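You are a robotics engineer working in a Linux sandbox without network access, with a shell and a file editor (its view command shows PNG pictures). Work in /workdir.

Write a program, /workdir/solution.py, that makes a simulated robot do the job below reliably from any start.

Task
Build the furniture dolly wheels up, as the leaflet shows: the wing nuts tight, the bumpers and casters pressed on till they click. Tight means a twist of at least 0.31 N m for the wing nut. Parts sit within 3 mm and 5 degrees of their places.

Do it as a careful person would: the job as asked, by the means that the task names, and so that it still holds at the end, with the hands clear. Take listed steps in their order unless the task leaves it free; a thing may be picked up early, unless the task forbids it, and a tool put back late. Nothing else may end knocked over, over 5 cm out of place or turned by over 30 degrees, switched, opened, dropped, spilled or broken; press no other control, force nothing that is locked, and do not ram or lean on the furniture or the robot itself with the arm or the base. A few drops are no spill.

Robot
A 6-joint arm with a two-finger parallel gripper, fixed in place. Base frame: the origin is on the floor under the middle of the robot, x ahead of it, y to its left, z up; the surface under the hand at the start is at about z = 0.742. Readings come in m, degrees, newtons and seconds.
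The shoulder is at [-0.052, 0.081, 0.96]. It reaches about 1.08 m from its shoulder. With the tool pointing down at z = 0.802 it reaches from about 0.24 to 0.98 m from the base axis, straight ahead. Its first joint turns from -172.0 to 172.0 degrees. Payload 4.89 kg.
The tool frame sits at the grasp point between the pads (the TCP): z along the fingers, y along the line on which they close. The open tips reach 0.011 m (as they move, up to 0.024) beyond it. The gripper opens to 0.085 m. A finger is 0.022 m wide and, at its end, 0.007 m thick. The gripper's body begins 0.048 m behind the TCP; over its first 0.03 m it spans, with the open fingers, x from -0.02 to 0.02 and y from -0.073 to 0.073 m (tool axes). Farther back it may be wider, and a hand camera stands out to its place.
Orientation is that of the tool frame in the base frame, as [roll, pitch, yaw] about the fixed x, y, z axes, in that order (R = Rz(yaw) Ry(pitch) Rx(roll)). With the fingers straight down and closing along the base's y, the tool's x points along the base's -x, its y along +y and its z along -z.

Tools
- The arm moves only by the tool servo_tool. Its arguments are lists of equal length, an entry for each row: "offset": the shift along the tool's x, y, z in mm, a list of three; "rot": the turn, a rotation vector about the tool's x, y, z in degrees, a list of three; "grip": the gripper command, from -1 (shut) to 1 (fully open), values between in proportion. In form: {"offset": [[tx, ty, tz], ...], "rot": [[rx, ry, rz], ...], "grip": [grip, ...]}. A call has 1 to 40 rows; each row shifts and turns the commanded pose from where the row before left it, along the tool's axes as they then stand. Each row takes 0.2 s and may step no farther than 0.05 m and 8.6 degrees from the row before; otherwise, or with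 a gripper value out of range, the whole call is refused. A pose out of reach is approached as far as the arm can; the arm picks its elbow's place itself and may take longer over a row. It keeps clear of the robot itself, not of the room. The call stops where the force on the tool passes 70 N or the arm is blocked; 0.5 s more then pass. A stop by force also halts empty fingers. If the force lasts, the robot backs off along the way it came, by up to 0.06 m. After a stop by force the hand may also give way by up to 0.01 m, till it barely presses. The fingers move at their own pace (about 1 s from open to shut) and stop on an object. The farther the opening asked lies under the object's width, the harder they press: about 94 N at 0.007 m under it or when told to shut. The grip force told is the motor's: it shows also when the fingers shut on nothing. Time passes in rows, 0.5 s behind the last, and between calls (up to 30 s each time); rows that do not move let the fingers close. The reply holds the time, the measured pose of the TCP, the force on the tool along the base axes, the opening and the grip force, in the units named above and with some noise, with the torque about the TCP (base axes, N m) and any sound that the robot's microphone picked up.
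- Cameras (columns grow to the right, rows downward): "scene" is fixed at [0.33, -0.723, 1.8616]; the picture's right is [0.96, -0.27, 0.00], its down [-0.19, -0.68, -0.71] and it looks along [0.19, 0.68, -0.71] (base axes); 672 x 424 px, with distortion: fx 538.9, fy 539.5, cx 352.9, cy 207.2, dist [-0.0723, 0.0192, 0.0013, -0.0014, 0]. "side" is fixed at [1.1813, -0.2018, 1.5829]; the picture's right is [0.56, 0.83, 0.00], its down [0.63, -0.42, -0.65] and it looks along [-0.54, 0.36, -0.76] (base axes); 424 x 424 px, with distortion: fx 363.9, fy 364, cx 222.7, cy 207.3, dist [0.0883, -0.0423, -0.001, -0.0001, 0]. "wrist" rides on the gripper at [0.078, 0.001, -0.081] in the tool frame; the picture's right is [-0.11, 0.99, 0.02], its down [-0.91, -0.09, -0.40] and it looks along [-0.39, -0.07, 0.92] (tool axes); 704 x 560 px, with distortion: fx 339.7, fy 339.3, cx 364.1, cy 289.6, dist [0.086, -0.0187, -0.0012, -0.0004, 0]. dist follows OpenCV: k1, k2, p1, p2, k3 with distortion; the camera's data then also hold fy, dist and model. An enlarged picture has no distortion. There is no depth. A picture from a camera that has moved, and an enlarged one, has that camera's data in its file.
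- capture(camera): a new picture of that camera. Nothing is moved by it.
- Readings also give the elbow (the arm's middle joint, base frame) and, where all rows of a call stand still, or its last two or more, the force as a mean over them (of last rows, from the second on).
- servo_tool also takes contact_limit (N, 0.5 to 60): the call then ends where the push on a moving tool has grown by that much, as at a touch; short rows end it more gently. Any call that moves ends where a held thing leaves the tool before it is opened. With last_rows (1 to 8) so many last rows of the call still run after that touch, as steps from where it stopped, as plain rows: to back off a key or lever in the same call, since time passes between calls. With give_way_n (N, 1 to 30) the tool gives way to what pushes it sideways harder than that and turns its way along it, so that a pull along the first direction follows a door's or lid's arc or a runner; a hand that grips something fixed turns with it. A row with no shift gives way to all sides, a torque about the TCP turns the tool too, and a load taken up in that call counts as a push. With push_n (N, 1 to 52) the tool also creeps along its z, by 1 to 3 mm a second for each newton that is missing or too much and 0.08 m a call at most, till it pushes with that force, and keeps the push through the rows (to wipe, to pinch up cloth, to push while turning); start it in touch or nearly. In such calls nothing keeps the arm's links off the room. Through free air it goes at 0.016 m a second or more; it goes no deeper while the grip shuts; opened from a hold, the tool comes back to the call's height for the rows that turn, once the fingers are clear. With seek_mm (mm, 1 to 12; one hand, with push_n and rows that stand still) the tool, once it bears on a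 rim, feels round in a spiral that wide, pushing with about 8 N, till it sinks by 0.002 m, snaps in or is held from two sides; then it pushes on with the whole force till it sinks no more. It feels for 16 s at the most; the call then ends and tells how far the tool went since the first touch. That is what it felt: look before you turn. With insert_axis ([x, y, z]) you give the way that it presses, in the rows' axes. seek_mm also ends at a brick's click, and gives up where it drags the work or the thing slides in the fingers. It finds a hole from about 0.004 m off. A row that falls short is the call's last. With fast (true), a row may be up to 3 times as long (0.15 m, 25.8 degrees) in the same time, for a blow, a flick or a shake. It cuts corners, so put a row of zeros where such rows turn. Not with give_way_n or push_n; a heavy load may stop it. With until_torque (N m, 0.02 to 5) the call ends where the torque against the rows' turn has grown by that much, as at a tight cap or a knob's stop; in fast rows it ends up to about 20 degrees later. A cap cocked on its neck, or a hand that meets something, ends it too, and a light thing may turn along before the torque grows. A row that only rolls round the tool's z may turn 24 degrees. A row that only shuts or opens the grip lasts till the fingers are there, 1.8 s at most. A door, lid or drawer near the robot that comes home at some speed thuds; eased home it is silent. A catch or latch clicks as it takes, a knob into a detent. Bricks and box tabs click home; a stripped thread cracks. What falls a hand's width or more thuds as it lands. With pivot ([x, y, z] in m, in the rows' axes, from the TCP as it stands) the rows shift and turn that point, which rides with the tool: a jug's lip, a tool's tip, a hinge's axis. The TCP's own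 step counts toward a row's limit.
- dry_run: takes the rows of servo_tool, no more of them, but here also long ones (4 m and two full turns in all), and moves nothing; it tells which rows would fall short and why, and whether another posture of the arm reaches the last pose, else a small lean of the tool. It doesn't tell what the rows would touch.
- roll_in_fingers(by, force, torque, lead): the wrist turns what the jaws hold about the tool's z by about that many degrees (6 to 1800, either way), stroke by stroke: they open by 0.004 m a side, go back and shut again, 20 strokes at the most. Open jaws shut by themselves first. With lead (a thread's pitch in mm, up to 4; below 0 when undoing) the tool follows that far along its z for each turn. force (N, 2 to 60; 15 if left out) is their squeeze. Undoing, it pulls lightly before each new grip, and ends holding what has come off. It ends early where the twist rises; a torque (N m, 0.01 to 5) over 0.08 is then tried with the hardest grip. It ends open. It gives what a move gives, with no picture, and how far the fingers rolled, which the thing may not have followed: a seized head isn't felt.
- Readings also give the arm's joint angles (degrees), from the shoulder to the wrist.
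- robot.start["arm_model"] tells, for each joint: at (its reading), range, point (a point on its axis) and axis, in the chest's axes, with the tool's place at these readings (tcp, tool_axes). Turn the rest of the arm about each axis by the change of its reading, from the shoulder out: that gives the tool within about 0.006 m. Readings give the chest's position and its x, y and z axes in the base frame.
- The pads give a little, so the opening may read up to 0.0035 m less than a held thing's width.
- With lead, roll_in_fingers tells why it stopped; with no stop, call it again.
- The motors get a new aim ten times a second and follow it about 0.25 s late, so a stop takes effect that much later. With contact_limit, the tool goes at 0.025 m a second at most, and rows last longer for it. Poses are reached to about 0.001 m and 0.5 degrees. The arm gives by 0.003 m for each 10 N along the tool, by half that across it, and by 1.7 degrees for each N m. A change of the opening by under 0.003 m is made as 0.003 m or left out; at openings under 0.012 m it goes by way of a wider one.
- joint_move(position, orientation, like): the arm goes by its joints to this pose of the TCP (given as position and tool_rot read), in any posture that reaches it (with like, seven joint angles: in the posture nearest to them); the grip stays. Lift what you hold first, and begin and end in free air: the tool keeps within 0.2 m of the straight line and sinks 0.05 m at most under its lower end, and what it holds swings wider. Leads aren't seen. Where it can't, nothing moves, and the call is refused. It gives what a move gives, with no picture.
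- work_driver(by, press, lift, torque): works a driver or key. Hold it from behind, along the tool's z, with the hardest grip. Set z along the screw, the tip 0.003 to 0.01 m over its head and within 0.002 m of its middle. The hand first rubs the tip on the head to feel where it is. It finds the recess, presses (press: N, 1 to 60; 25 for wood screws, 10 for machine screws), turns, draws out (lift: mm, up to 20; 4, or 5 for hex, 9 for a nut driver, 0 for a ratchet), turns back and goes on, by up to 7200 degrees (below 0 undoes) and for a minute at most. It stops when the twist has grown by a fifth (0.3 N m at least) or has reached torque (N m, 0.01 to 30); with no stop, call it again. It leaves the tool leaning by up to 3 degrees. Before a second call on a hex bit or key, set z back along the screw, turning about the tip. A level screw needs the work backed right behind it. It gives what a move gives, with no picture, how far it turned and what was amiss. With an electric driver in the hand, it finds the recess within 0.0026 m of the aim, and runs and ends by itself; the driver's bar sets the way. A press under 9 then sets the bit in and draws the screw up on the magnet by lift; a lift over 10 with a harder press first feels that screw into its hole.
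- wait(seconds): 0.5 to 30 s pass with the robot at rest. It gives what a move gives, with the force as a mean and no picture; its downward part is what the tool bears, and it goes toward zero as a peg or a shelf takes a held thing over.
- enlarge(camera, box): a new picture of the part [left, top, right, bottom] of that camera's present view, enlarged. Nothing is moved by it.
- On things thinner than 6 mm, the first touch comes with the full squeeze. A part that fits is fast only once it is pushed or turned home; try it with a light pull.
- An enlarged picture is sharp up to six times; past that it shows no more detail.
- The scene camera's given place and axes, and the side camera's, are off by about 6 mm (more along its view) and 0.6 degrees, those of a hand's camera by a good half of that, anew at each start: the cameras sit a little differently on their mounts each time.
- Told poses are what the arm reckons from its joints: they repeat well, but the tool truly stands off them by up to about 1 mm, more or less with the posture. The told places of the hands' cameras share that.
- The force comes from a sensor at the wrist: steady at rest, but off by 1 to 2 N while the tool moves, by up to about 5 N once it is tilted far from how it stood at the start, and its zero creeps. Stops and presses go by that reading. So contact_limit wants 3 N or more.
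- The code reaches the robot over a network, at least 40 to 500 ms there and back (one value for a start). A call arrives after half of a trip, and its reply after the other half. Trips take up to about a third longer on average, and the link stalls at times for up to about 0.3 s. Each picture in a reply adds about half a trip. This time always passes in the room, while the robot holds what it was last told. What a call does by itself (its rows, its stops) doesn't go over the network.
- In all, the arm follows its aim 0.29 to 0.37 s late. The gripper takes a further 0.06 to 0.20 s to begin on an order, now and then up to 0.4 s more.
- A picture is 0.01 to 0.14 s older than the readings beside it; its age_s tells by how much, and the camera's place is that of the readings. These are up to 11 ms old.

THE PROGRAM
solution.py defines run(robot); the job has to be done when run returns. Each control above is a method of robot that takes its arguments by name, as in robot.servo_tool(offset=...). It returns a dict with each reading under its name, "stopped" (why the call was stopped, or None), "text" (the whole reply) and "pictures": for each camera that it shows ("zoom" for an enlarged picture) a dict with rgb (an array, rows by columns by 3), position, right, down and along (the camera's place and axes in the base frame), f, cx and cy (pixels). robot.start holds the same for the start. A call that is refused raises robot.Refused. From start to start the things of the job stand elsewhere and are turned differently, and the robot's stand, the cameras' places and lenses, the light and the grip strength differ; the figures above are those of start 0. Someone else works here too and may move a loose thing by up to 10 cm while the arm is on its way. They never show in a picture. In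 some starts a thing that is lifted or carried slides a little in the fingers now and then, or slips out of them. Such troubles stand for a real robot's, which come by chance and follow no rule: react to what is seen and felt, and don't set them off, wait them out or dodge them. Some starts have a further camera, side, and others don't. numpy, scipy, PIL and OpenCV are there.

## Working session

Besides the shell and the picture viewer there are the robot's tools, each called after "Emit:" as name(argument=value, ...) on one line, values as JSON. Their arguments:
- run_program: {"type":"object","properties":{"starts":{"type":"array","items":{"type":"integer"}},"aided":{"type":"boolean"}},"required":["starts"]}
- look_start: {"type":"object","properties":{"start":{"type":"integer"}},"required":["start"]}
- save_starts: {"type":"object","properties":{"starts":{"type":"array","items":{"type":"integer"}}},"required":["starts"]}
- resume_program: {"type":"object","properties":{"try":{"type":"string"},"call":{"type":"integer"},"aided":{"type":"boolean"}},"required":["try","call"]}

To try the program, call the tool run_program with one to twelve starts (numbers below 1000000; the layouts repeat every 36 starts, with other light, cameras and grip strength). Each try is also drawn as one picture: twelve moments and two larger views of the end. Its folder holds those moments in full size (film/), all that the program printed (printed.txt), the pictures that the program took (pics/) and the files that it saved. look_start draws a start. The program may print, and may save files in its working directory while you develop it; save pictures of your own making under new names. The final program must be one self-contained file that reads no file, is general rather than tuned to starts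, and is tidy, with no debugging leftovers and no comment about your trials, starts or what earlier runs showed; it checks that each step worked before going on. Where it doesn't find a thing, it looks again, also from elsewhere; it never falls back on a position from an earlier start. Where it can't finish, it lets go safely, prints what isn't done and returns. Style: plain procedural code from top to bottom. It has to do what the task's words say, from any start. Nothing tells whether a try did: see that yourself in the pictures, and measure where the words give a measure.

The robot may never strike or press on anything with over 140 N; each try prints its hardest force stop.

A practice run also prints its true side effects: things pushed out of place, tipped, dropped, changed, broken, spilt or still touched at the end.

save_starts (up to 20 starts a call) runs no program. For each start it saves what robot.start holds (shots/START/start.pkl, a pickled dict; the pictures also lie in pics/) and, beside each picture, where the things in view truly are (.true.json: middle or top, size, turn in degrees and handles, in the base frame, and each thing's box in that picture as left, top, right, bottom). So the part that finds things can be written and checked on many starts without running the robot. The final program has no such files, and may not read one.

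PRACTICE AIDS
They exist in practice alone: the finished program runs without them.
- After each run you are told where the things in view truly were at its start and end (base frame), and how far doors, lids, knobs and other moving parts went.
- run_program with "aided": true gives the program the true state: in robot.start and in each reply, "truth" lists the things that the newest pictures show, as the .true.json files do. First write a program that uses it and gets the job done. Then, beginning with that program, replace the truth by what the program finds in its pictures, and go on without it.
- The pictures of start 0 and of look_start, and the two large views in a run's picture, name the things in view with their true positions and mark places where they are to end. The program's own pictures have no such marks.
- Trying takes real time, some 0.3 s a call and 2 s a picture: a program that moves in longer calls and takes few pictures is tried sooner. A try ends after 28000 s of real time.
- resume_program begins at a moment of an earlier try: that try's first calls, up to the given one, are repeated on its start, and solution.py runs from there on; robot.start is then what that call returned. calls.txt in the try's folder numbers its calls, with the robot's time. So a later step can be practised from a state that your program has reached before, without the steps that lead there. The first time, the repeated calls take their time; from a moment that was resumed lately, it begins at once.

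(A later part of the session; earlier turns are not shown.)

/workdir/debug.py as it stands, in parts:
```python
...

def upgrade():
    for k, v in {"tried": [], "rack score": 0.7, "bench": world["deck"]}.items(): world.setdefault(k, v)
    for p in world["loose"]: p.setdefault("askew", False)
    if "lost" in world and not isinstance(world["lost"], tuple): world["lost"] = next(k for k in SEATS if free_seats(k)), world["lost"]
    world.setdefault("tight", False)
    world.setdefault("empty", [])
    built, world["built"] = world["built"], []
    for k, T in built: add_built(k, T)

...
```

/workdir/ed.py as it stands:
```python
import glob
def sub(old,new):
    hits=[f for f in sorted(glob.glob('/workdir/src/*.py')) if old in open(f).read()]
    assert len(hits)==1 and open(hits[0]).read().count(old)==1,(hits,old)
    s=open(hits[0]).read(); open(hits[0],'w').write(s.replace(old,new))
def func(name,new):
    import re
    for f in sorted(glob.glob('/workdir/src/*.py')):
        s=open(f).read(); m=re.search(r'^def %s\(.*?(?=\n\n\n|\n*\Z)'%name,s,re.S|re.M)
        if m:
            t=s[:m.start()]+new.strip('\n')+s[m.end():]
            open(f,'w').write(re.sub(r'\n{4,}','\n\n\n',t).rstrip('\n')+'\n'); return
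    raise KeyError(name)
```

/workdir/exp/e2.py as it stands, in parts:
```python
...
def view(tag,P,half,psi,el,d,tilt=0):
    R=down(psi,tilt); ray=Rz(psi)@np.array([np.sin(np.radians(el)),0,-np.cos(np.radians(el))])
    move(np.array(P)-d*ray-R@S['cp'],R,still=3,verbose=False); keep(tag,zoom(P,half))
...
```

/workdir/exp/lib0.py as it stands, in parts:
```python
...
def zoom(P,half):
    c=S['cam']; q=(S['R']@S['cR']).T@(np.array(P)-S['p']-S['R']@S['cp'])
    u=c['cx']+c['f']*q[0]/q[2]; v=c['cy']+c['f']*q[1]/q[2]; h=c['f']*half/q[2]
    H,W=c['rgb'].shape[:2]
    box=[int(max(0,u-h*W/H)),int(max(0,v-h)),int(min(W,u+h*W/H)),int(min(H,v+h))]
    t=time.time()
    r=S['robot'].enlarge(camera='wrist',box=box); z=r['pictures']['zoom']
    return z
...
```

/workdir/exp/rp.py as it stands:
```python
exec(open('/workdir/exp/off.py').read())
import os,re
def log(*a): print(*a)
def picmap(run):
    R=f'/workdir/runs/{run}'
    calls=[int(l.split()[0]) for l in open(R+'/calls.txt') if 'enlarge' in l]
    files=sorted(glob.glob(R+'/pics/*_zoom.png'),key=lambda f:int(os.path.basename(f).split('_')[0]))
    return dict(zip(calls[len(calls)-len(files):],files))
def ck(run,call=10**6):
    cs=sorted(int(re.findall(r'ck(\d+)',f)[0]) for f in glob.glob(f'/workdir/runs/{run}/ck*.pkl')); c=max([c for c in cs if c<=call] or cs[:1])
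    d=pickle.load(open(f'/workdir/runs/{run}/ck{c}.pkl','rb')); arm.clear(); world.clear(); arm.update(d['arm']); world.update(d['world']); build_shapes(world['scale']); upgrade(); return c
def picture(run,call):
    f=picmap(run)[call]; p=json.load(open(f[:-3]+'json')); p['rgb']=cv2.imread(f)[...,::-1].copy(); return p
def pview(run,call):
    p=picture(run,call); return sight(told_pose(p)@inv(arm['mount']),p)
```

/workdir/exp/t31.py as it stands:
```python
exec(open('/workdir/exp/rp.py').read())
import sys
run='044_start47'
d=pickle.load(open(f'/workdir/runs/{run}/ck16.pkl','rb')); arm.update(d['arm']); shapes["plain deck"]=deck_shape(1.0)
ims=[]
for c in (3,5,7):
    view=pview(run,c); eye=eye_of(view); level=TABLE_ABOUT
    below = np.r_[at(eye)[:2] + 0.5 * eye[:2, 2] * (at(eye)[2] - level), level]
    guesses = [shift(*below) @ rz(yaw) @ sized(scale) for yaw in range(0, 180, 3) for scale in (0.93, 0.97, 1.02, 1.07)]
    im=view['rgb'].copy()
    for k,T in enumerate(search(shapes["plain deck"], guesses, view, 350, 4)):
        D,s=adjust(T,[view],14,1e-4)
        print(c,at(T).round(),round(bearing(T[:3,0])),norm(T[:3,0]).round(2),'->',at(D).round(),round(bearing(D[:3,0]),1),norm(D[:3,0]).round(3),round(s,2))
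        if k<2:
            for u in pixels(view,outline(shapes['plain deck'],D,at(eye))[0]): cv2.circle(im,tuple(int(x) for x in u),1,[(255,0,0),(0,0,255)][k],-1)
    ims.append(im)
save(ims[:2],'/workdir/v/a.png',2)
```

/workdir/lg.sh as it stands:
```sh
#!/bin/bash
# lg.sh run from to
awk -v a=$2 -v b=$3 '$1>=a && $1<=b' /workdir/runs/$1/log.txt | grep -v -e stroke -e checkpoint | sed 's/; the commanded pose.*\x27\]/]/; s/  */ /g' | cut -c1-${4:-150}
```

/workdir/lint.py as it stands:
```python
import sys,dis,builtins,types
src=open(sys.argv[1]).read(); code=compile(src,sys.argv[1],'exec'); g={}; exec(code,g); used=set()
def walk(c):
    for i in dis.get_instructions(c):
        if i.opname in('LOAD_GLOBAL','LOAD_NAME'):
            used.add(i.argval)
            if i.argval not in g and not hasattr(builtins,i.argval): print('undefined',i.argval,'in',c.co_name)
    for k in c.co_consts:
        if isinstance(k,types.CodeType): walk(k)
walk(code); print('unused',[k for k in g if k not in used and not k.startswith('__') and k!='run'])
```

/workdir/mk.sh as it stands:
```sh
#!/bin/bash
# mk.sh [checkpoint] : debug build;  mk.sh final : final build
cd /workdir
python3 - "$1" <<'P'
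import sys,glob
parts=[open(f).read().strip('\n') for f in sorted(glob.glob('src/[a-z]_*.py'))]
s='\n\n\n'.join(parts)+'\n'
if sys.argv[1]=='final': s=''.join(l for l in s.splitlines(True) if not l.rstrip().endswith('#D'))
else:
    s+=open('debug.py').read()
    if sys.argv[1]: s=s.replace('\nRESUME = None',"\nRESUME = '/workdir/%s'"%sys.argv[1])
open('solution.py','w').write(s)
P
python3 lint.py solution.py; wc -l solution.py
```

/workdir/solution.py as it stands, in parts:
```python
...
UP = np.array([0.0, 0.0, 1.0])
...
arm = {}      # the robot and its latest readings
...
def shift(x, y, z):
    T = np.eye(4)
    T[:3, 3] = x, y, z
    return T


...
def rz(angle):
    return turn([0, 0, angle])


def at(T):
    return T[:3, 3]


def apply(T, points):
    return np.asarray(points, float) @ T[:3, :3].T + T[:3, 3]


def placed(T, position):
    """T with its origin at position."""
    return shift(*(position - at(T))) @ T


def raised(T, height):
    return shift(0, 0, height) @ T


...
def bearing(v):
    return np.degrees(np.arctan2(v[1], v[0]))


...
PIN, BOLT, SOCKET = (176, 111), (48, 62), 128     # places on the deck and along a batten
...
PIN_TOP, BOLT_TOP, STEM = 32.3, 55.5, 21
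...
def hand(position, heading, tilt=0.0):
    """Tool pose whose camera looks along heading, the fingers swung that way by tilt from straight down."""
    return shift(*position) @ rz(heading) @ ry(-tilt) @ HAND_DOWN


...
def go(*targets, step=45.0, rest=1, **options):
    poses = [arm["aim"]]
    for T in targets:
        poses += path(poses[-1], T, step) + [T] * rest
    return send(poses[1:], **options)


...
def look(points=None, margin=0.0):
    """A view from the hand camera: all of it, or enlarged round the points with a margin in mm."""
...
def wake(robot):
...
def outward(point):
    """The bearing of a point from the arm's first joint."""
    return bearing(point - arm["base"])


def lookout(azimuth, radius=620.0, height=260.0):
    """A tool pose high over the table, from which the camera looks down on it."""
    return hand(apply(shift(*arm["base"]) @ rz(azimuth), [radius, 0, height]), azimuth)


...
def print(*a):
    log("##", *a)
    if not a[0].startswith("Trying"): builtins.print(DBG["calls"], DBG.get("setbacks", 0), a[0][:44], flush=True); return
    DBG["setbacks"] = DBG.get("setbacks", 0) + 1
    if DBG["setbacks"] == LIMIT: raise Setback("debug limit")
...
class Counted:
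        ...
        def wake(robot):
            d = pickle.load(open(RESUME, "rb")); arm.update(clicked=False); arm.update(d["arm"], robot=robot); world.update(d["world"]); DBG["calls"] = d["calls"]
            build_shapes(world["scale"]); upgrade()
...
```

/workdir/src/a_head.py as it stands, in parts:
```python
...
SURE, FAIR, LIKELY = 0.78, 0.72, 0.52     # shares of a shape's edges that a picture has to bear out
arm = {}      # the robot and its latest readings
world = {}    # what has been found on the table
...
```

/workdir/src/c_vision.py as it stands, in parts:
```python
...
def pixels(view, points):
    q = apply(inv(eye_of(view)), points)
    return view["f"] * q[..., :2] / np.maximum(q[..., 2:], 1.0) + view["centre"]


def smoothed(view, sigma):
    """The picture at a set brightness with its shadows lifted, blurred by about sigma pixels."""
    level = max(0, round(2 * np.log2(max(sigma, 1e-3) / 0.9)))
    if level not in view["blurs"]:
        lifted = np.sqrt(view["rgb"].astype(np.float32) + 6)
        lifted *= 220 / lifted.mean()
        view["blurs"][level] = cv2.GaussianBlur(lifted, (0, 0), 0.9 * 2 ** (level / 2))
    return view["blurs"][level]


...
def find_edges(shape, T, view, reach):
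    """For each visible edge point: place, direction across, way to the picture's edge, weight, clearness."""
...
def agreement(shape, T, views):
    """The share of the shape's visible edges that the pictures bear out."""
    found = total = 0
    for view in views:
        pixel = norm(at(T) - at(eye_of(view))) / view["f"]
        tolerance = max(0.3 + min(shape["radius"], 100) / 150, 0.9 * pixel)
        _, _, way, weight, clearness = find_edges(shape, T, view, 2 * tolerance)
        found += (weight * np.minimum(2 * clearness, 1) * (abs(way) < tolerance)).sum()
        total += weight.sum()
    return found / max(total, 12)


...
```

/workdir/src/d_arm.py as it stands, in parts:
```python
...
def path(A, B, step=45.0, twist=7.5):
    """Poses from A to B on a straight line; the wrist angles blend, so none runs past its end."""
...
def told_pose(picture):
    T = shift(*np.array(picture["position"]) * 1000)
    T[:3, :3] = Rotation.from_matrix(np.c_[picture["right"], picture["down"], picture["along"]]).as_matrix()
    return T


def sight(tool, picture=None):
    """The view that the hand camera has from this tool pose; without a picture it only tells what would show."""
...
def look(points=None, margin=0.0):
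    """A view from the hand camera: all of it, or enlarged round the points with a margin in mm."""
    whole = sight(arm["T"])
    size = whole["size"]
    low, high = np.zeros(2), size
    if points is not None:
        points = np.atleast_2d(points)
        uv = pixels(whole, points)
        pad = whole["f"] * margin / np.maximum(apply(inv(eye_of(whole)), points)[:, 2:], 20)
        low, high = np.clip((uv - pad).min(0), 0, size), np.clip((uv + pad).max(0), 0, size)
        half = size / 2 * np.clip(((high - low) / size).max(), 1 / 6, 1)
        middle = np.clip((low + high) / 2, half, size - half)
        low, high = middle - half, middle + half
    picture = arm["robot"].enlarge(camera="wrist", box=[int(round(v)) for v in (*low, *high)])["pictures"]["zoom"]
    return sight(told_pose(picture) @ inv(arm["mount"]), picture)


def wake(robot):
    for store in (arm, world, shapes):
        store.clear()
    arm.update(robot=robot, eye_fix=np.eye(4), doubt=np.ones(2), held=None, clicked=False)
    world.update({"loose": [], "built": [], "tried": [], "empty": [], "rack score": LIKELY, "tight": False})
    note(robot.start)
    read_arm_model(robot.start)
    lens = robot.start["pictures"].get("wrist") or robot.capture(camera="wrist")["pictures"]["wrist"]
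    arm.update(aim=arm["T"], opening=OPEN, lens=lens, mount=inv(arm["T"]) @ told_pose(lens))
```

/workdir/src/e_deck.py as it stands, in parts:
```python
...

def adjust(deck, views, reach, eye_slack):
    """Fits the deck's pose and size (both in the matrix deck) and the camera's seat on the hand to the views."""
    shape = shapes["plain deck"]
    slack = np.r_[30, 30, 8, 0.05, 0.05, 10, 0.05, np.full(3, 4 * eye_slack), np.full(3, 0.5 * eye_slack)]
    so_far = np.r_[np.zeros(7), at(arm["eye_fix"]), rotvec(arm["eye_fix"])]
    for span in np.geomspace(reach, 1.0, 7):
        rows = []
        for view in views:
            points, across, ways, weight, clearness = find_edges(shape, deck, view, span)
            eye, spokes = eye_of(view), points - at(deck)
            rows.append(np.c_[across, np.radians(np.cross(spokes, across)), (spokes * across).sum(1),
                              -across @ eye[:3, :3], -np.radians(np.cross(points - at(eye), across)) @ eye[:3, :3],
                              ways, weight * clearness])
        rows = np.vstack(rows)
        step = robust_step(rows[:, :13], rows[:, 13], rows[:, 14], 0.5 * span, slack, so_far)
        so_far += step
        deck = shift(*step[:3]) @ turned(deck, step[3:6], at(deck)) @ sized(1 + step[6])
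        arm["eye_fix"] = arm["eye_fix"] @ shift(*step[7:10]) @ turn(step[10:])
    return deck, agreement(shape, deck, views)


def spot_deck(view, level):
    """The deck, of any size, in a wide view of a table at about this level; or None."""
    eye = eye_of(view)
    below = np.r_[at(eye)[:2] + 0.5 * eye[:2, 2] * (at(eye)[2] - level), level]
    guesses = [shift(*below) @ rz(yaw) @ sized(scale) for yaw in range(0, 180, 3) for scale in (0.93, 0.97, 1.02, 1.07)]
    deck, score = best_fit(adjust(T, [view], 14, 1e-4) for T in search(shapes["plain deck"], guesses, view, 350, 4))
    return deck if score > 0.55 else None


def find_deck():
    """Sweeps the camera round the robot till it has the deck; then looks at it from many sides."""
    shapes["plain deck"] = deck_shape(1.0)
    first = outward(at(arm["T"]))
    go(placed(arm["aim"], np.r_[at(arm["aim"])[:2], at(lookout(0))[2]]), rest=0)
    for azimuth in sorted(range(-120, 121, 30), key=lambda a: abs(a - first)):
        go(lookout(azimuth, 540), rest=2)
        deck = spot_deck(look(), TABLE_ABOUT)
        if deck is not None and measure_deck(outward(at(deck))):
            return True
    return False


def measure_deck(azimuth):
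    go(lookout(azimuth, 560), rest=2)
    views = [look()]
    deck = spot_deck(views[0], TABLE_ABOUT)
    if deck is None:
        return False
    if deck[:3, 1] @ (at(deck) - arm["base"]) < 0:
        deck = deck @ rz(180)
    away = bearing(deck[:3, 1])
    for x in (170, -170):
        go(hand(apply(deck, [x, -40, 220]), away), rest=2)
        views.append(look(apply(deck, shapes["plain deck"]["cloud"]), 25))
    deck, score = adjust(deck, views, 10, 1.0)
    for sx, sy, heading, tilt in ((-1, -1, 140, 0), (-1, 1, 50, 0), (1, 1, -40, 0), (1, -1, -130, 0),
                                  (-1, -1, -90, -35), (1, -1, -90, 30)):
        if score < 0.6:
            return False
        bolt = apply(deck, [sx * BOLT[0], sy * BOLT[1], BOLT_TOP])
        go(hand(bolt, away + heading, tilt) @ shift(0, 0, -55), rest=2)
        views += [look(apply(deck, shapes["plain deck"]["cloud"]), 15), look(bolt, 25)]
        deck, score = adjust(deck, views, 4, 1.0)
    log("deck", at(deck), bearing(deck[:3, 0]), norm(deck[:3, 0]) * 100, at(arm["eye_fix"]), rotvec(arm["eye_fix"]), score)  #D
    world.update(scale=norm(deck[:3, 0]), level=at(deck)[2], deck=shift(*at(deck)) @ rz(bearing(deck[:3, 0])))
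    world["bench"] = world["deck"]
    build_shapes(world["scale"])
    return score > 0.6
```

View /workdir/v/a.png

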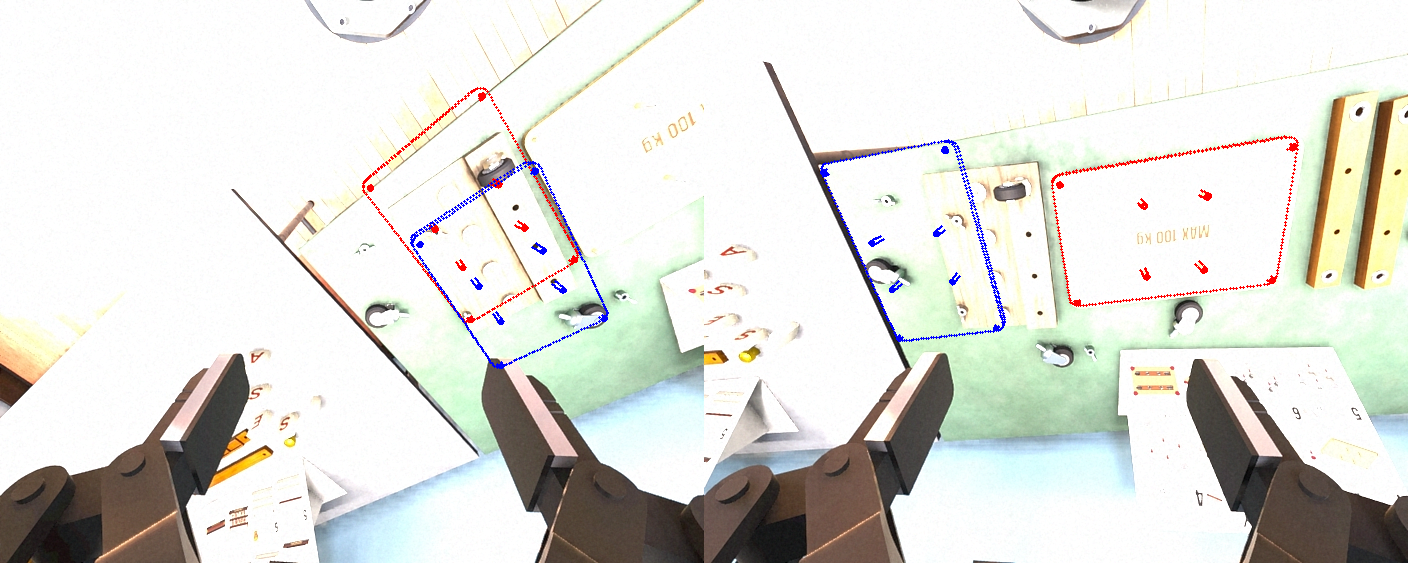

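Emit:
save_starts(starts=[108,109,110,111,112,113,114,115,116,117,118,119,120,121,122,123,124,125,126,127])

```text
shots/108: start.pkl, pics/000_scene.true.json, pics/000_wrist.true.json, pics/000_side.true.json
shots/109: start.pkl, pics/000_scene.true.json, pics/000_wrist.true.json, pics/000_side.true.json
shots/110: start.pkl, pics/000_scene.true.json, pics/000_wrist.true.json, pics/000_side.true.json
shots/111: start.pkl, pics/000_scene.true.json, pics/000_wrist.true.json, pics/000_side.true.json
shots/112: start.pkl, pics/000_scene.true.json, pics/000_wrist.true.json, pics/000_side.true.json
shots/113: start.pkl, pics/000_scene.true.json, pics/000_wrist.true.json, pics/000_side.true.json
shots/114: start.pkl, pics/000_scene.true.json, pics/000_wrist.true.json, pics/000_side.true.json
shots/115: start.pkl, pics/000_scene.true.json, pics/000_wrist.true.json, pics/000_side.true.json
shots/116: start.pkl, pics/000_scene.true.json, pics/000_wrist.true.json, pics/000_side.true.json
shots/117: start.pkl, pics/000_scene.true.json, pics/000_wrist.true.json, pics/000_side.true.json
shots/118: start.pkl, pics/000_scene.true.json, pics/000_wrist.true.json, pics/000_side.true.json
shots/119: start.pkl, pics/000_scene.true.json, pics/000_wrist.true.json, pics/000_side.true.json
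shots/120: start.pkl, pics/000_scene.true.json, pics/000_wrist.true.json, pics/000_side.true.json
shots/121: start.pkl, pics/000_scene.true.json, pics/000_wrist.true.json, pics/000_side.true.json
shots/122: start.pkl, pics/000_scene.true.json, pics/000_wrist.true.json, pics/000_side.true.json
shots/123: start.pkl, pics/000_scene.true.json, pics/000_wrist.true.json, pics/000_side.true.json
shots/124: start.pkl, pics/000_scene.true.json, pics/000_wrist.true.json, pics/000_side.true.json
shots/125: start.pkl, pics/000_scene.true.json, pics/000_wrist.true.json, pics/000_side.true.json
shots/126: start.pkl, pics/000_scene.true.json, pics/000_wrist.true.json, pics/000_side.true.json
shots/127: start.pkl, pics/000_scene.true.json, pics/000_wrist.true.json, pics/000_side.true.json
```

```bash
cd /workdir && ./mk.sh && cat >> solution.py <<'E'

def run(robot):
    wake(robot)
    D = shift(510, 461, 736) @ rz(127.9 - 180)
    def shot(points=None, margin=0):
        a = robot.capture(camera="wrist")["pictures"]["wrist"]["rgb"]; b = look(points, margin)["rgb"]
        builtins.print(int(a.mean()), int(b.mean()), end="; ")
    go(placed(arm["aim"], np.r_[at(arm["aim"])[:2], at(lookout(0))[2]]), rest=0)
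    go(lookout(outward(at(D)), 560), rest=2)
    for k in range(3): shot(); robot.wait(seconds=10)
    away = bearing(D[:3, 1])
    for sx, sy, heading, tilt in ((-1, -1, 140, 0), (1, 1, -40, 0), (-1, -1, -90, -35), (1, -1, -90, 30)):
        bolt = apply(D, [sx * BOLT[0], sy * BOLT[1], BOLT_TOP])
        go(hand(bolt, away + heading, tilt) @ shift(0, 0, -60), rest=2)
        shot(bolt, 30)
    for p in (apply(D, [176, -111, 30]), [684, 182, 756], [714, -5, 746], [652, 599, 750]):
        p = np.array(p, float); go(raised(arm["aim"], 60), hand(p + 90 * UP, outward(p) + 90 * (p[1] > 500)), rest=2); shot(p, 45)
E
```

```text
unused []
2018 solution.py
```

Emit:
resume_program(try="044_start47", call=0)

```text
refused: call: 1 to 16 in that try
```

Emit:
resume_program(try="044_start47", call=1)

```text
start 47: the program ran to its end; ended at 76 s after 36 calls; force stops 0; side effects: none; picture: runs/046_start47/film.png
truly, at the start (base frame, m): caster batten middle [0.338, 0.662, 0.748], turned 41.0 degrees; caster batten middle [0.302, 0.729, 0.748], turned 44.0 degrees; washer middle [0.617, 0.134, 0.756], turned -37.0 degrees; washer middle [0.684, 0.182, 0.756], turned 124.0 degrees; washer middle [0.751, 0.227, 0.756], turned -64.0 degrees; washer middle [0.817, 0.275, 0.756], turned 105.0 degrees; corner bumper middle [0.115, 0.768, 0.742], turned -177.0 degrees; wing nut middle [0.681, 0.122, 0.754], turned -97.0 degrees; caster middle [0.572, 0.195, 0.773], turned -55.0 degrees; corner bumper middle [0.144, 0.839, 0.742], turned 92.0 degrees; wing nut middle [0.714, -0.005, 0.746], turned -66.0 degrees; caster middle [0.652, 0.599, 0.75], turned -97.0 degrees; corner bumper middle [0.21, 0.8, 0.742], turned 55.0 degrees; wing nut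 middle [0.855, 0.2, 0.754], turned -142.0 degrees; caster middle [0.853, 0.406, 0.75], turned 167.0 degrees; corner bumper middle [0.299, 0.831, 0.742], turned -109.0 degrees
truly, at the end (base frame, m): caster batten middle [0.338, 0.662, 0.748], turned 41.0 degrees; caster batten middle [0.302, 0.729, 0.748], turned 44.0 degrees; washer middle [0.617, 0.134, 0.756], turned -37.0 degrees; washer middle [0.684, 0.182, 0.756], turned 124.0 degrees; washer middle [0.751, 0.227, 0.756], turned -64.0 degrees; washer middle [0.817, 0.275, 0.756], turned 105.0 degrees; corner bumper middle [0.115, 0.768, 0.742], turned -177.0 degrees; wing nut middle [0.681, 0.122, 0.754], turned -97.0 degrees; caster middle [0.572, 0.195, 0.773], turned -55.0 degrees; corner bumper middle [0.144, 0.839, 0.742], turned 92.0 degrees; wing nut middle [0.714, -0.005, 0.746], turned -66.0 degrees; caster middle [0.652, 0.599, 0.75], turned -97.0 degrees; corner bumper middle [0.21, 0.8, 0.742], turned 55.0 degrees; wing nut middle [0.855, 0.2, 0.754], turned -142.0 degrees; caster middle [0.853, 0.406, 0.75], turned 167.0 degrees; corner bumper middle [0.299, 0.831, 0.742], turned -109.0 degrees
221 217; 216 219; 215 222; 214 248; 210 251; 214 253; 188 229; 216 196; 190 209; 209 197; 204 199;
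```

```bash
cd /workdir && cat > exp/t32.py <<'E'
import cv2,glob,numpy as np,os
R={}
for d in glob.glob('shots/*')+sorted(glob.glob('runs/04[34]*')):
    n=int(d.replace('start','/').split('/')[-1]); r=[]
    for c in ('wrist','scene','side'):
        f=f'{d}/pics/000_{c}.png'
        if os.path.exists(f): w=cv2.imread(f); r.append((int(w.mean()),int(100*(w.min(2)>250).mean())))
    R[n]=r
o=sorted(R,key=lambda n:R[n][0][0])
print(len(o)); print([(n,R[n][0]) for n in o[:5]+o[-9:]])
print(sorted(x[0] for n in o for x in R[n][1:])[::8], max(x for n in o for x in R[n][1:]))
E
python3 exp/t32.py; d=$(ls -d runs/045*); python3 - $d <<'E'
import cv2,glob,sys,numpy as np
ims=[cv2.resize(cv2.imread(f),(352,280),interpolation=cv2.INTER_AREA) for f in sorted(glob.glob(sys.argv[1]+'/pics/*zoom.png'))[-8:]]
cv2.imwrite('v/a.png',np.vstack([np.hstack(ims[:4]),np.hstack(ims[4:])]))
E
```

```text
64
[(45, (70, 0)), (9, (76, 0)), (121, (80, 0)), (15, (82, 0)), (13, (85, 0)), (118, (123, 0)), (116, (124, 0)), (37, (126, 0)), (8, (127, 0)), (6, (127, 0)), (36, (128, 3)), (14, (132, 0)), (90, (155, 6)), (47, (217, 50))]
[80, 83, 91, 94, 96, 98, 100, 102, 105, 106, 107, 110, 112, 115, 119, 125] (145, 4)ls: cannot access 'runs/045*': No such file or directory
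Traceback (most recent call last):
  File "<stdin>", line 2, in <module>
IndexError: list index out of range
```

View /workdir/v/a.png

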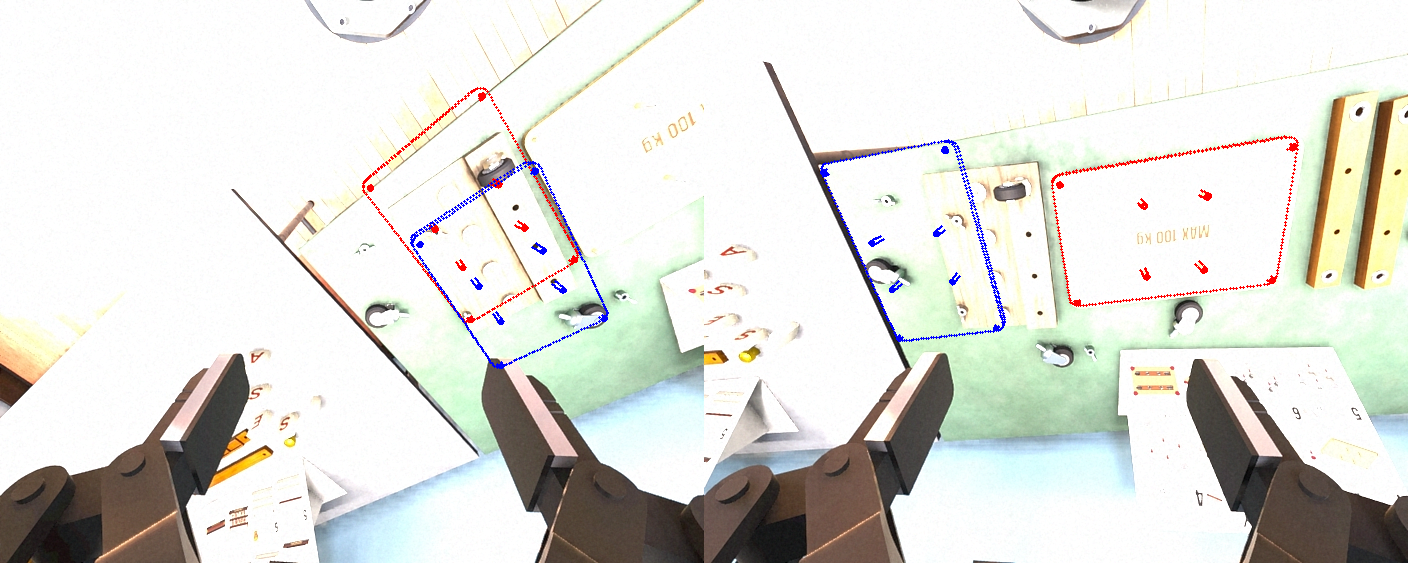

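```bash
cd /workdir && python3 - <<'E'
import cv2,glob,sys,numpy as np
ims=[cv2.resize(cv2.imread(f),(352,280),interpolation=cv2.INTER_AREA) for f in sorted(glob.glob('runs/046_start47/pics/*zoom.png'))[-8:]]
cv2.imwrite('v/b.png',np.vstack([np.hstack(ims[:4]),np.hstack(ims[4:])]))
E
```

```text
(no output)
```

View /workdir/v/b.png

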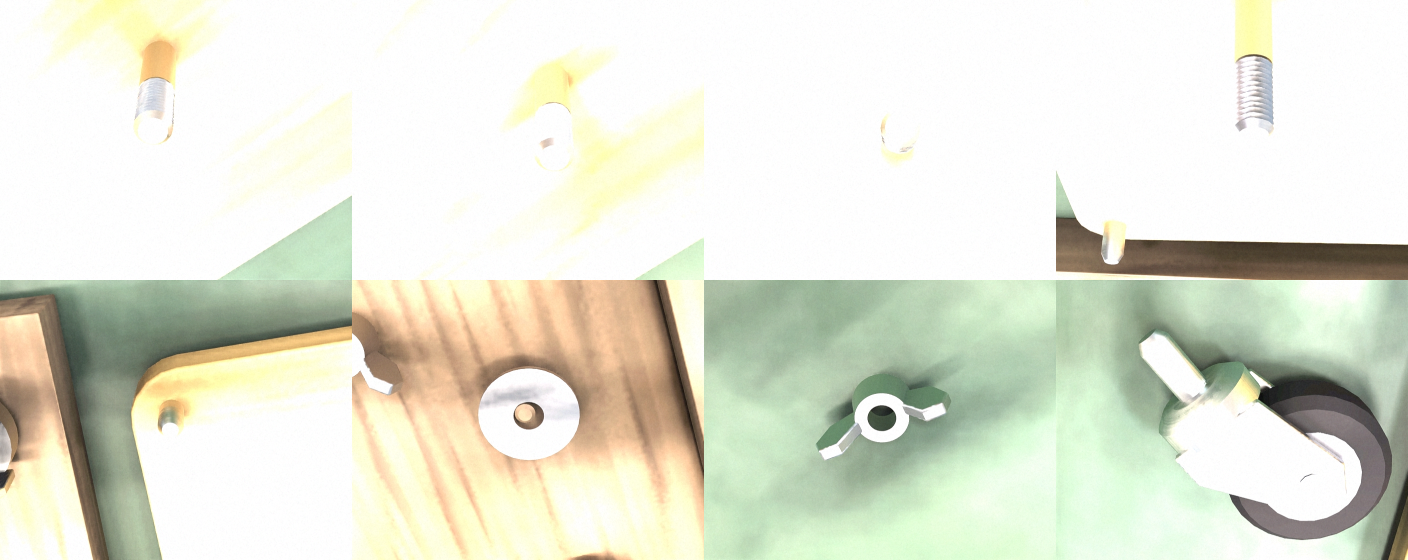

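```bash
cd /workdir && cat > exp/e42.py <<'E'
import sys; sys.path.insert(0,'/workdir')
from ed import *
func('smoothed','''
def glare(rgb):
    """1 where the picture is washed out to white all round, else 0."""
    return cv2.erode((cv2.blur(rgb.min(2), (3, 3)) > 240).astype(np.float32), np.ones((3, 3)))


def smoothed(view, sigma):
    """The picture at a set brightness, blurred by about sigma pixels; shadows and washed-out lights gain contrast."""
    level = max(0, round(2 * np.log2(max(sigma, 1e-3) / 0.9)))
    if level not in view["blurs"]:
        rgb = view["rgb"].astype(np.float32)
        lifted = np.sqrt(rgb + 6)
        lifted = lifted * (220 / lifted.mean()) + arm["dazzled"] * np.maximum(rgb - 215, 0)
        view["blurs"][level] = cv2.GaussianBlur(lifted, (0, 0), 0.9 * 2 ** (level / 2))
    return view["blurs"][level]
''')
sub('''        _, _, way, weight, clearness = find_edges(shape, T, view, 2 * tolerance)
        found += (weight * np.minimum(2 * clearness, 1) * (abs(way) < tolerance)).sum()
        total += weight.sum()
''','''        points, _, way, weight, clearness = find_edges(shape, T, view, 2 * tolerance)
        borne_out = np.minimum(2 * clearness, 1) * (abs(way) < tolerance)
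        found += (weight * borne_out).sum()
        total += (weight * np.maximum(borne_out, 1 - 0.65 * washed_out(view, points))).sum()
''')
func('glare','''
def washed_out(view, points):
    """Which of the points lie in plain white, where a dazzled camera can show no edge."""
    if not arm["dazzled"]:
        return np.zeros(len(points), bool)
    columns, rows = pixels(view, points).round().astype(int).T
    return cv2.blur(view["rgb"], (5, 5))[rows, columns].min(1) > 243
''')
sub('''    return sight(told_pose(picture) @ inv(arm["mount"]), picture)
''','''    return sight(told_pose(picture) @ inv(arm["mount"]), picture)
''')
sub('''mount=inv(arm["T"]) @ told_pose(lens))
''','''mount=inv(arm["T"]) @ told_pose(lens),
               dazzled=bool((lens["rgb"].min(2) > 243).mean() > 0.2))
''')
sub('''def adjust(''','''def swing_round(azimuth, radius):
    """Goes to a lookout on an arc round the robot."""
    here = outward(at(arm["T"]))
    stops = np.linspace(here, azimuth, int(abs(azimuth - here) / 40) + 2)[1:]
    go(*[lookout(stop, radius) for stop in stops], rest=2)


def adjust(''')
sub('''    for azimuth in sorted(range(-120, 121, 30), key=lambda a: abs(a - first)):
        go(lookout(azimuth, 540), rest=2)
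''','''    for radius, azimuth in itertools.product((540, 680), sorted(range(-120, 121, 30), key=lambda a: abs(a - first))):
        swing_round(azimuth, radius)
''')
sub('''    go(lookout(azimuth, 560), rest=2)
''','''    swing_round(azimuth, 560)
''')
E
python3 exp/e42.py; sed -i 's/^def upgrade():/def upgrade():\n    arm.setdefault("dazzled", False)/' debug.py; grep -n "def upgrade" -A3 exp/*.py | head -8
sed -i 's/shapes\["plain deck"\]=deck_shape(1.0)/&; arm["dazzled"]=True/' exp/t31.py; sed -i 's/for c in (3,5,7)/for c in (3,5,7,9,11)/' exp/t31.py; python3 exp/t31.py | awk '{print $1, $NF}' | tr '\n' ';'; python3 - <<'E'
import cv2,glob,numpy as np
print(sorted(round(float((cv2.imread(f).min(2)>243).mean()),2) for f in glob.glob('/workdir/shots/*/pics/000_wrist.png')+glob.glob('/workdir/runs/04[34]*/pics/000_wrist.png'))[-8:])
E
./mk.sh
```

```text
exp/off.py:34:def upgrade():
exp/off.py-35-    for k, v in {"tried": [], "rack score": 0.7, "bench": world["deck"]}.items(): world.setdefault(k, v)
exp/off.py-36-    for p in world["loose"]: p.setdefault("askew", False)
exp/off.py-37-    if "lost" in world and not isinstance(world["lost"], tuple): world["lost"] = next(k for k in SEATS if free_seats(k)), world["lost"]
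3 0.36;3 0.38;3 0.26;3 0.44;5 0.68;5 0.38;5 0.46;5 0.34;7 0.45;7 0.37;7 0.26;7 0.33;9 0.7;9 0.52;9 0.45;9 0.45;11 0.37;11 0.28;11 0.46;11 0.32;[0.01, 0.01, 0.03, 0.03, 0.04, 0.08, 0.09, 0.57]
unused []
2037 solution.py
```

```bash
cd /workdir && cat > exp/e43.py <<'E'
import sys; sys.path.insert(0,'/workdir')
from ed import *
sub('''mount=inv(arm["T"]) @ told_pose(lens),
               dazzled=bool((lens["rgb"].min(2) > 243).mean() > 0.2))
''','''mount=inv(arm["T"]) @ told_pose(lens))
''')
sub('''held=None, clicked=False)''','''held=None, clicked=False, dazzled=False)''')
sub('''.min(1) > 243''','''.min(1) > WHITE''')
sub('''arm = {}      #''','''WHITE = 243           # a pixel with all colours over this is washed out
arm = {}      #''')
sub('''in a wide view of a table at about this level; or None."""
''','''in a wide view of a table at about this level; or None."""
    arm["dazzled"] = bool((view["rgb"].min(2) > WHITE).mean() > 0.2)
''')
E
python3 exp/e43.py; sed -i 's/^def upgrade():/def upgrade():\n    arm.setdefault("dazzled", False)/' exp/off.py; ./mk.sh; python3 - <<'E'
exec(open('/workdir/exp/rp.py').read())
o=[]
for run in sorted(os.path.basename(d) for d in glob.glob('/workdir/runs/04[34]_*')):
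    c=[int(l.split()[0]) for l in open(f'/workdir/runs/{run}/log.txt') if ' deck [' in l and 'check' not in l]
    if c: o.append((round(float((picture(run,c[0]-22)['rgb'].min(2)>243).mean()),2),run[9:]))
print(sorted(o)[-6:])
E
```

```text
unused []
2038 solution.py
[(0.0, '78'), (0.0, '79'), (0.0, '80'), (0.01, '52'), (0.05, '37'), (0.08, '90')]
```

Emit:
run_program(starts=[47])

```text
start 47: the program ran to its end; ended at 1417 s after 880 calls; force stops 0; side effects: none; picture: runs/047_start47/film.png
truly, at the start (base frame, m): caster batten middle [0.338, 0.662, 0.748], turned 41.0 degrees; caster batten middle [0.302, 0.729, 0.748], turned 44.0 degrees; washer middle [0.617, 0.134, 0.756], turned -37.0 degrees; washer middle [0.684, 0.182, 0.756], turned 124.0 degrees; washer middle [0.751, 0.227, 0.756], turned -64.0 degrees; washer middle [0.817, 0.275, 0.756], turned 105.0 degrees; corner bumper middle [0.115, 0.768, 0.742], turned -177.0 degrees; wing nut middle [0.681, 0.122, 0.754], turned -97.0 degrees; caster middle [0.572, 0.195, 0.773], turned -55.0 degrees; corner bumper middle [0.144, 0.839, 0.742], turned 92.0 degrees; wing nut middle [0.714, -0.005, 0.746], turned -66.0 degrees; caster middle [0.652, 0.599, 0.75], turned -97.0 degrees; corner bumper middle [0.21, 0.8, 0.742], turned 55.0 degrees; wing nut middle [0.855, 0.2, 0.754], turned -142.0 degrees; caster middle [0.853, 0.406, 0.75], turned 167.0 degrees; corner bumper middle [0.299, 0.831, 0.742], turned -109.0 degrees
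truly, at the end (base frame, m): caster batten middle [0.562, 0.506, 0.766], turned -52.0 degrees; caster batten middle [0.463, 0.427, 0.766], turned -52.0 degrees; washer middle [0.533, 0.544, 0.778], turned 20.0 degrees; washer middle [0.433, 0.465, 0.778], turned -171.0 degrees; washer middle [0.593, 0.466, 0.778], turned -39.0 degrees; washer middle [0.494, 0.388, 0.778], turned 129.0 degrees; corner bumper middle [0.714, 0.394, 0.761], turned 130.0 degrees; wing nut middle [0.533, 0.544, 0.79], turned 133.0 degrees; caster middle [0.646, 0.4, 0.794], turned -51.0 degrees; corner bumper middle [0.491, 0.677, 0.761], turned 59.0 degrees; wing nut middle [0.433, 0.465, 0.79], turned -44.0 degrees; caster middle [0.483, 0.606, 0.794], turned -52.0 degrees; corner bumper middle [0.535, 0.254, 0.761], turned -47.0 degrees; wing nut middle [0.593, 0.466, 0.79], turned 119.0 degrees; caster middle [0.384, 0.527, 0.794], turned -52.0 degrees; corner bumper middle [0.313, 0.537, 0.761], turned -120.0 degrees
880 0 The dolly is built.
```

```bash
cd /workdir && grep -E "^[0-9]+ [0-9]+s (deck|leaflet|rack)" runs/047_start47/log.txt | cut -c1-140; for k in "check deck" "on seat" "confirm" "in hand"; do echo $k $(grep " $k " runs/047_start47/log.txt | awk '{print $NF}' | sort -n | head -6); done; grep marks runs/047_start47/log.txt | cut -d' ' -f4- | tr '\n' ' ' | cut -c1-420; echo; ./lg.sh 044_start55 280 360 120 | grep -v "check deck\|confirm\|checkpoint" | head -32
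```

```text
29 44s deck [513.5 465.9 733.8] -51.87 102.43 [1.2 1.6 8.1] [ 0.2 -0.2 -0.3] 0.84
33 52s leaflet 0.12 [-97. 280.   0.] -6.0
39 59s rack 0.88
74 79s rack 0.82
102 95s rack 0.34
124 110s rack 0.33
138 121s rack 0.62
check deck 0.78 0.78 0.78 0.79 0.8 0.8
on seat 0.76 0.79 0.81 0.82 0.83 0.84
confirm 0.75 0.76 0.77 0.77 0.88 0.88
in hand 0.81 0.82 0.91 0.92 0.92 0.92
[[-0.1, -0.1, 0.0, 0.72]] [[-0.2, 0.3, 0.0, 0.85]] [[0.1, -0.1, 0.0, 0.78]] [[-0.0, -0.2, 0.0, 0.8]] [[0.2, 0.1, 0.0, 0.67], [0.5, -0.1, 0.0, 0.82]] [[0.5, 0.0, 0.0, 0.25], [0.7, -0.5, 0.0, 0.79]] [[0.4, -0.4, 0.0, 0.89]] [[0.5, -0.2, 0.0, 0.86]] [[0.2, -0.4, 0.0, 0.88]] [[0.2, 0.1, 0.0, 0.87]] [[0.4, -0.7, 0.0, 0.88]] [[0.2, -0.1, 0.0, 0.87]] [[0.2, -0.3, 0.0, 0.88]] [[0.2, -0.1, 0.0, 0.91]] [[0.0, 0.8, 0.0, 0.96]] 

280 325s press 22 [-3.4 -2.8 16.5] [ 0.2 0.2 -0.2] False
281 327s press 34 [-5.5 -3. 29. ] [ 0.3 0. -0.3] False
282 329s press 46 [-5.5 -3.1 42.6] [ 0.2 -0.1 -0.4] False
283 330s ! ['heard: snap'] [622.3 600.7 809.8] [-6. -4.2 48.9]
283 330s press 54 [-4.9 -4. 48.6] [-0.2 -0.2 -1. ] True
289 337s on seat bumper [-0.2 -0. 1. ] [-0. -0. 1.3] 0.97
289 337s plan bumper [-310. 250. -0.] 47.51 9.37 2.4 [44. 24. 1. -2.] [ 31. 16. 18. -47.]
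296 348s gripped bumper 47.4 47.51 65.2 [ 0.3 -0.2 0.3]
297 348s in hand [0.7 0.6 0. ] [ 0. -0. -0.1] [-1.5 -1.4 1. ] [ 0. 0.1 -0. ] 0.98
300 353s check grip [ 0. -0. 0.] [ 0. 0. -0.] 0.96 47.4 0
302 353s marks [[0.1, 0.4, 0.0, 0.86]]
304 358s slid on [-0.1 1.2 8.9] 15.44 0.0 [0.2 1.7 1.3]
306 364s slid on [0.4 1.1 8.7] 15.44 0.0 [-0.8 4.5 1.1]
308 370s slid on [-0.9 -1. 5.9] 15.44 0.0 [ 0.2 2.9 -1.4]
312 375s check grip [ 0. -0. 0.] [ 0. -0. -0.] 0.95 47.4 0
314 375s marks [[0.0, 0.2, 0.0, 0.84]]
316 380s slid on [0.3 0.9 9.5] 15.44 0.0 [1.1 3.7 0.1]
318 386s slid on [0.5 1. 9.4] 15.44 0.0 [-0.1 4.2 0.9]
320 392s slid on [-0.2 0.1 8.9] 15.44 0.0 [-0.1 4.1 0.6]
324 397s check grip [-0. -0. 0.] [ 0. -0.1 -0. ] 0.94 46.6 0
326 397s marks [[0.1, 0.4, 0.0, 0.83]]
328 402s slid on [0.3 1.5 9.2] 15.44 0.0 [1. 3.9 0.6]
330 408s slid on [0.1 1.3 9.3] 15.44 0.0 [0.4 4. 2. ]
332 414s slid on [-0.3 -0.3 9.4] 15.44 0.0 [0.4 4.6 0.8]
334 417s ## Trying again: the bumper does not go on.
334 417s aside [-422.4 -114. 2. ] [0. 0. 1.] [58. 24.1 2.8 -6.5]
342 429s found bumper [-421.3 -115.6 -0. ] 1.0 0.99
342 429s plan bumper [-421. -116. -0.] 47.51 9.82 0.0 [59. 0. 0. -1.] [38. 0. 0. 62.]
349 440s gripped bumper 47.4 47.51 65.7 [ 0.2 -0.3 -0.1]
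350 440s in hand [-0. 0.2 -0. ] [ 0. -0. -0.1] [-0.3 -0.5 0.6] [-0.1 0.1 0.5] 0.9
353 446s check grip [-0. 0. -0.] [ 0. -0. -0.] 0.95 47.4 0
355 446s marks [[-0.2, 0.1, 0.0, 0.76]]
```

Emit:
save_starts(starts=[144,145,146,147,148,149,150,151,152,153,154,155,156,157,158,159,160,161,162,163])

```text
shots/144: start.pkl, pics/000_scene.true.json, pics/000_wrist.true.json, pics/000_side.true.json
shots/145: start.pkl, pics/000_scene.true.json, pics/000_wrist.true.json, pics/000_side.true.json
shots/146: start.pkl, pics/000_scene.true.json, pics/000_wrist.true.json, pics/000_side.true.json
shots/147: start.pkl, pics/000_scene.true.json, pics/000_wrist.true.json, pics/000_side.true.json
shots/148: start.pkl, pics/000_scene.true.json, pics/000_wrist.true.json, pics/000_side.true.json
shots/149: start.pkl, pics/000_scene.true.json, pics/000_wrist.true.json, pics/000_side.true.json
shots/150: start.pkl, pics/000_scene.true.json, pics/000_wrist.true.json, pics/000_side.true.json
shots/151: start.pkl, pics/000_scene.true.json, pics/000_wrist.true.json, pics/000_side.true.json
shots/152: start.pkl, pics/000_scene.true.json, pics/000_wrist.true.json, pics/000_side.true.json
shots/153: start.pkl, pics/000_scene.true.json, pics/000_wrist.true.json, pics/000_side.true.json
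shots/154: start.pkl, pics/000_scene.true.json, pics/000_wrist.true.json, pics/000_side.true.json
shots/155: start.pkl, pics/000_scene.true.json, pics/000_wrist.true.json, pics/000_side.true.json
shots/156: start.pkl, pics/000_scene.true.json, pics/000_wrist.true.json, pics/000_side.true.json
shots/157: start.pkl, pics/000_scene.true.json, pics/000_wrist.true.json, pics/000_side.true.json
shots/158: start.pkl, pics/000_scene.true.json, pics/000_wrist.true.json, pics/000_side.true.json
shots/159: start.pkl, pics/000_scene.true.json, pics/000_wrist.true.json, pics/000_side.true.json
shots/160: start.pkl, pics/000_scene.true.json, pics/000_wrist.true.json, pics/000_side.true.json
shots/161: start.pkl, pics/000_scene.true.json, pics/000_wrist.true.json, pics/000_side.true.json
shots/162: start.pkl, pics/000_scene.true.json, pics/000_wrist.true.json, pics/000_side.true.json
shots/163: start.pkl, pics/000_scene.true.json, pics/000_wrist.true.json, pics/000_side.true.json
```

Emit:
save_starts(starts=[180,181,182,183,184,185,186,187,188,189,190,191,192,193,194,195,196,197,198,199])

```text
shots/180: start.pkl, pics/000_scene.true.json, pics/000_wrist.true.json, pics/000_side.true.json
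shots/181: start.pkl, pics/000_scene.true.json, pics/000_wrist.true.json, pics/000_side.true.json
shots/182: start.pkl, pics/000_scene.true.json, pics/000_wrist.true.json, pics/000_side.true.json
shots/183: start.pkl, pics/000_scene.true.json, pics/000_wrist.true.json, pics/000_side.true.json
shots/184: start.pkl, pics/000_scene.true.json, pics/000_wrist.true.json, pics/000_side.true.json
shots/185: start.pkl, pics/000_scene.true.json, pics/000_wrist.true.json, pics/000_side.true.json
shots/186: start.pkl, pics/000_scene.true.json, pics/000_wrist.true.json, pics/000_side.true.json
shots/187: start.pkl, pics/000_scene.true.json, pics/000_wrist.true.json, pics/000_side.true.json
shots/188: start.pkl, pics/000_scene.true.json, pics/000_wrist.true.json, pics/000_side.true.json
shots/189: start.pkl, pics/000_scene.true.json, pics/000_wrist.true.json, pics/000_side.true.json
shots/190: start.pkl, pics/000_scene.true.json, pics/000_wrist.true.json, pics/000_side.true.json
shots/191: start.pkl, pics/000_scene.true.json, pics/000_wrist.true.json, pics/000_side.true.json
shots/192: start.pkl, pics/000_scene.true.json, pics/000_wrist.true.json, pics/000_side.true.json
shots/193: start.pkl, pics/000_scene.true.json, pics/000_wrist.true.json, pics/000_side.true.json
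shots/194: start.pkl, pics/000_scene.true.json, pics/000_wrist.true.json, pics/000_side.true.json
shots/195: start.pkl, pics/000_scene.true.json, pics/000_wrist.true.json, pics/000_side.true.json
shots/196: start.pkl, pics/000_scene.true.json, pics/000_wrist.true.json, pics/000_side.true.json
shots/197: start.pkl, pics/000_scene.true.json, pics/000_wrist.true.json, pics/000_side.true.json
shots/198: start.pkl, pics/000_scene.true.json, pics/000_wrist.true.json, pics/000_side.true.json
shots/199: start.pkl, pics/000_scene.true.json, pics/000_wrist.true.json, pics/000_side.true.json
```

Emit:
save_starts(starts=[216,217,218,219,220,221,222,223,224,225,226,227,228,229,230,231,232,233,234,235])

```text
shots/216: start.pkl, pics/000_scene.true.json, pics/000_wrist.true.json, pics/000_side.true.json
shots/217: start.pkl, pics/000_scene.true.json, pics/000_wrist.true.json, pics/000_side.true.json
shots/218: start.pkl, pics/000_scene.true.json, pics/000_wrist.true.json, pics/000_side.true.json
shots/219: start.pkl, pics/000_scene.true.json, pics/000_wrist.true.json, pics/000_side.true.json
shots/220: start.pkl, pics/000_scene.true.json, pics/000_wrist.true.json, pics/000_side.true.json
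shots/221: start.pkl, pics/000_scene.true.json, pics/000_wrist.true.json, pics/000_side.true.json
shots/222: start.pkl, pics/000_scene.true.json, pics/000_wrist.true.json, pics/000_side.true.json
shots/223: start.pkl, pics/000_scene.true.json, pics/000_wrist.true.json, pics/000_side.true.json
shots/224: start.pkl, pics/000_scene.true.json, pics/000_wrist.true.json, pics/000_side.true.json
shots/225: start.pkl, pics/000_scene.true.json, pics/000_wrist.true.json, pics/000_side.true.json
shots/226: start.pkl, pics/000_scene.true.json, pics/000_wrist.true.json, pics/000_side.true.json
shots/227: start.pkl, pics/000_scene.true.json, pics/000_wrist.true.json, pics/000_side.true.json
shots/228: start.pkl, pics/000_scene.true.json, pics/000_wrist.true.json, pics/000_side.true.json
shots/229: start.pkl, pics/000_scene.true.json, pics/000_wrist.true.json, pics/000_side.true.json
shots/230: start.pkl, pics/000_scene.true.json, pics/000_wrist.true.json, pics/000_side.true.json
shots/231: start.pkl, pics/000_scene.true.json, pics/000_wrist.true.json, pics/000_side.true.json
shots/232: start.pkl, pics/000_scene.true.json, pics/000_wrist.true.json, pics/000_side.true.json
shots/233: start.pkl, pics/000_scene.true.json, pics/000_wrist.true.json, pics/000_side.true.json
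shots/234: start.pkl, pics/000_scene.true.json, pics/000_wrist.true.json, pics/000_side.true.json
shots/235: start.pkl, pics/000_scene.true.json, pics/000_wrist.true.json, pics/000_side.true.json
```

Emit:
save_starts(starts=[252,253,254,255,256,257,258,259,260,261,262,263,264,265,266,267,268,269,270,271])

```text
shots/252: start.pkl, pics/000_scene.true.json, pics/000_wrist.true.json, pics/000_side.true.json
shots/253: start.pkl, pics/000_scene.true.json, pics/000_wrist.true.json, pics/000_side.true.json
shots/254: start.pkl, pics/000_scene.true.json, pics/000_wrist.true.json, pics/000_side.true.json
shots/255: start.pkl, pics/000_scene.true.json, pics/000_wrist.true.json, pics/000_side.true.json
shots/256: start.pkl, pics/000_scene.true.json, pics/000_wrist.true.json, pics/000_side.true.json
shots/257: start.pkl, pics/000_scene.true.json, pics/000_wrist.true.json, pics/000_side.true.json
shots/258: start.pkl, pics/000_scene.true.json, pics/000_wrist.true.json, pics/000_side.true.json
shots/259: start.pkl, pics/000_scene.true.json, pics/000_wrist.true.json, pics/000_side.true.json
shots/260: start.pkl, pics/000_scene.true.json, pics/000_wrist.true.json, pics/000_side.true.json
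shots/261: start.pkl, pics/000_scene.true.json, pics/000_wrist.true.json, pics/000_side.true.json
shots/262: start.pkl, pics/000_scene.true.json, pics/000_wrist.true.json, pics/000_side.true.json
shots/263: start.pkl, pics/000_scene.true.json, pics/000_wrist.true.json, pics/000_side.true.json
shots/264: start.pkl, pics/000_scene.true.json, pics/000_wrist.true.json, pics/000_side.true.json
shots/265: start.pkl, pics/000_scene.true.json, pics/000_wrist.true.json, pics/000_side.true.json
shots/266: start.pkl, pics/000_scene.true.json, pics/000_wrist.true.json, pics/000_side.true.json
shots/267: start.pkl, pics/000_scene.true.json, pics/000_wrist.true.json, pics/000_side.true.json
shots/268: start.pkl, pics/000_scene.true.json, pics/000_wrist.true.json, pics/000_side.true.json
shots/269: start.pkl, pics/000_scene.true.json, pics/000_wrist.true.json, pics/000_side.true.json
shots/270: start.pkl, pics/000_scene.true.json, pics/000_wrist.true.json, pics/000_side.true.json
shots/271: start.pkl, pics/000_scene.true.json, pics/000_wrist.true.json, pics/000_side.true.json
```

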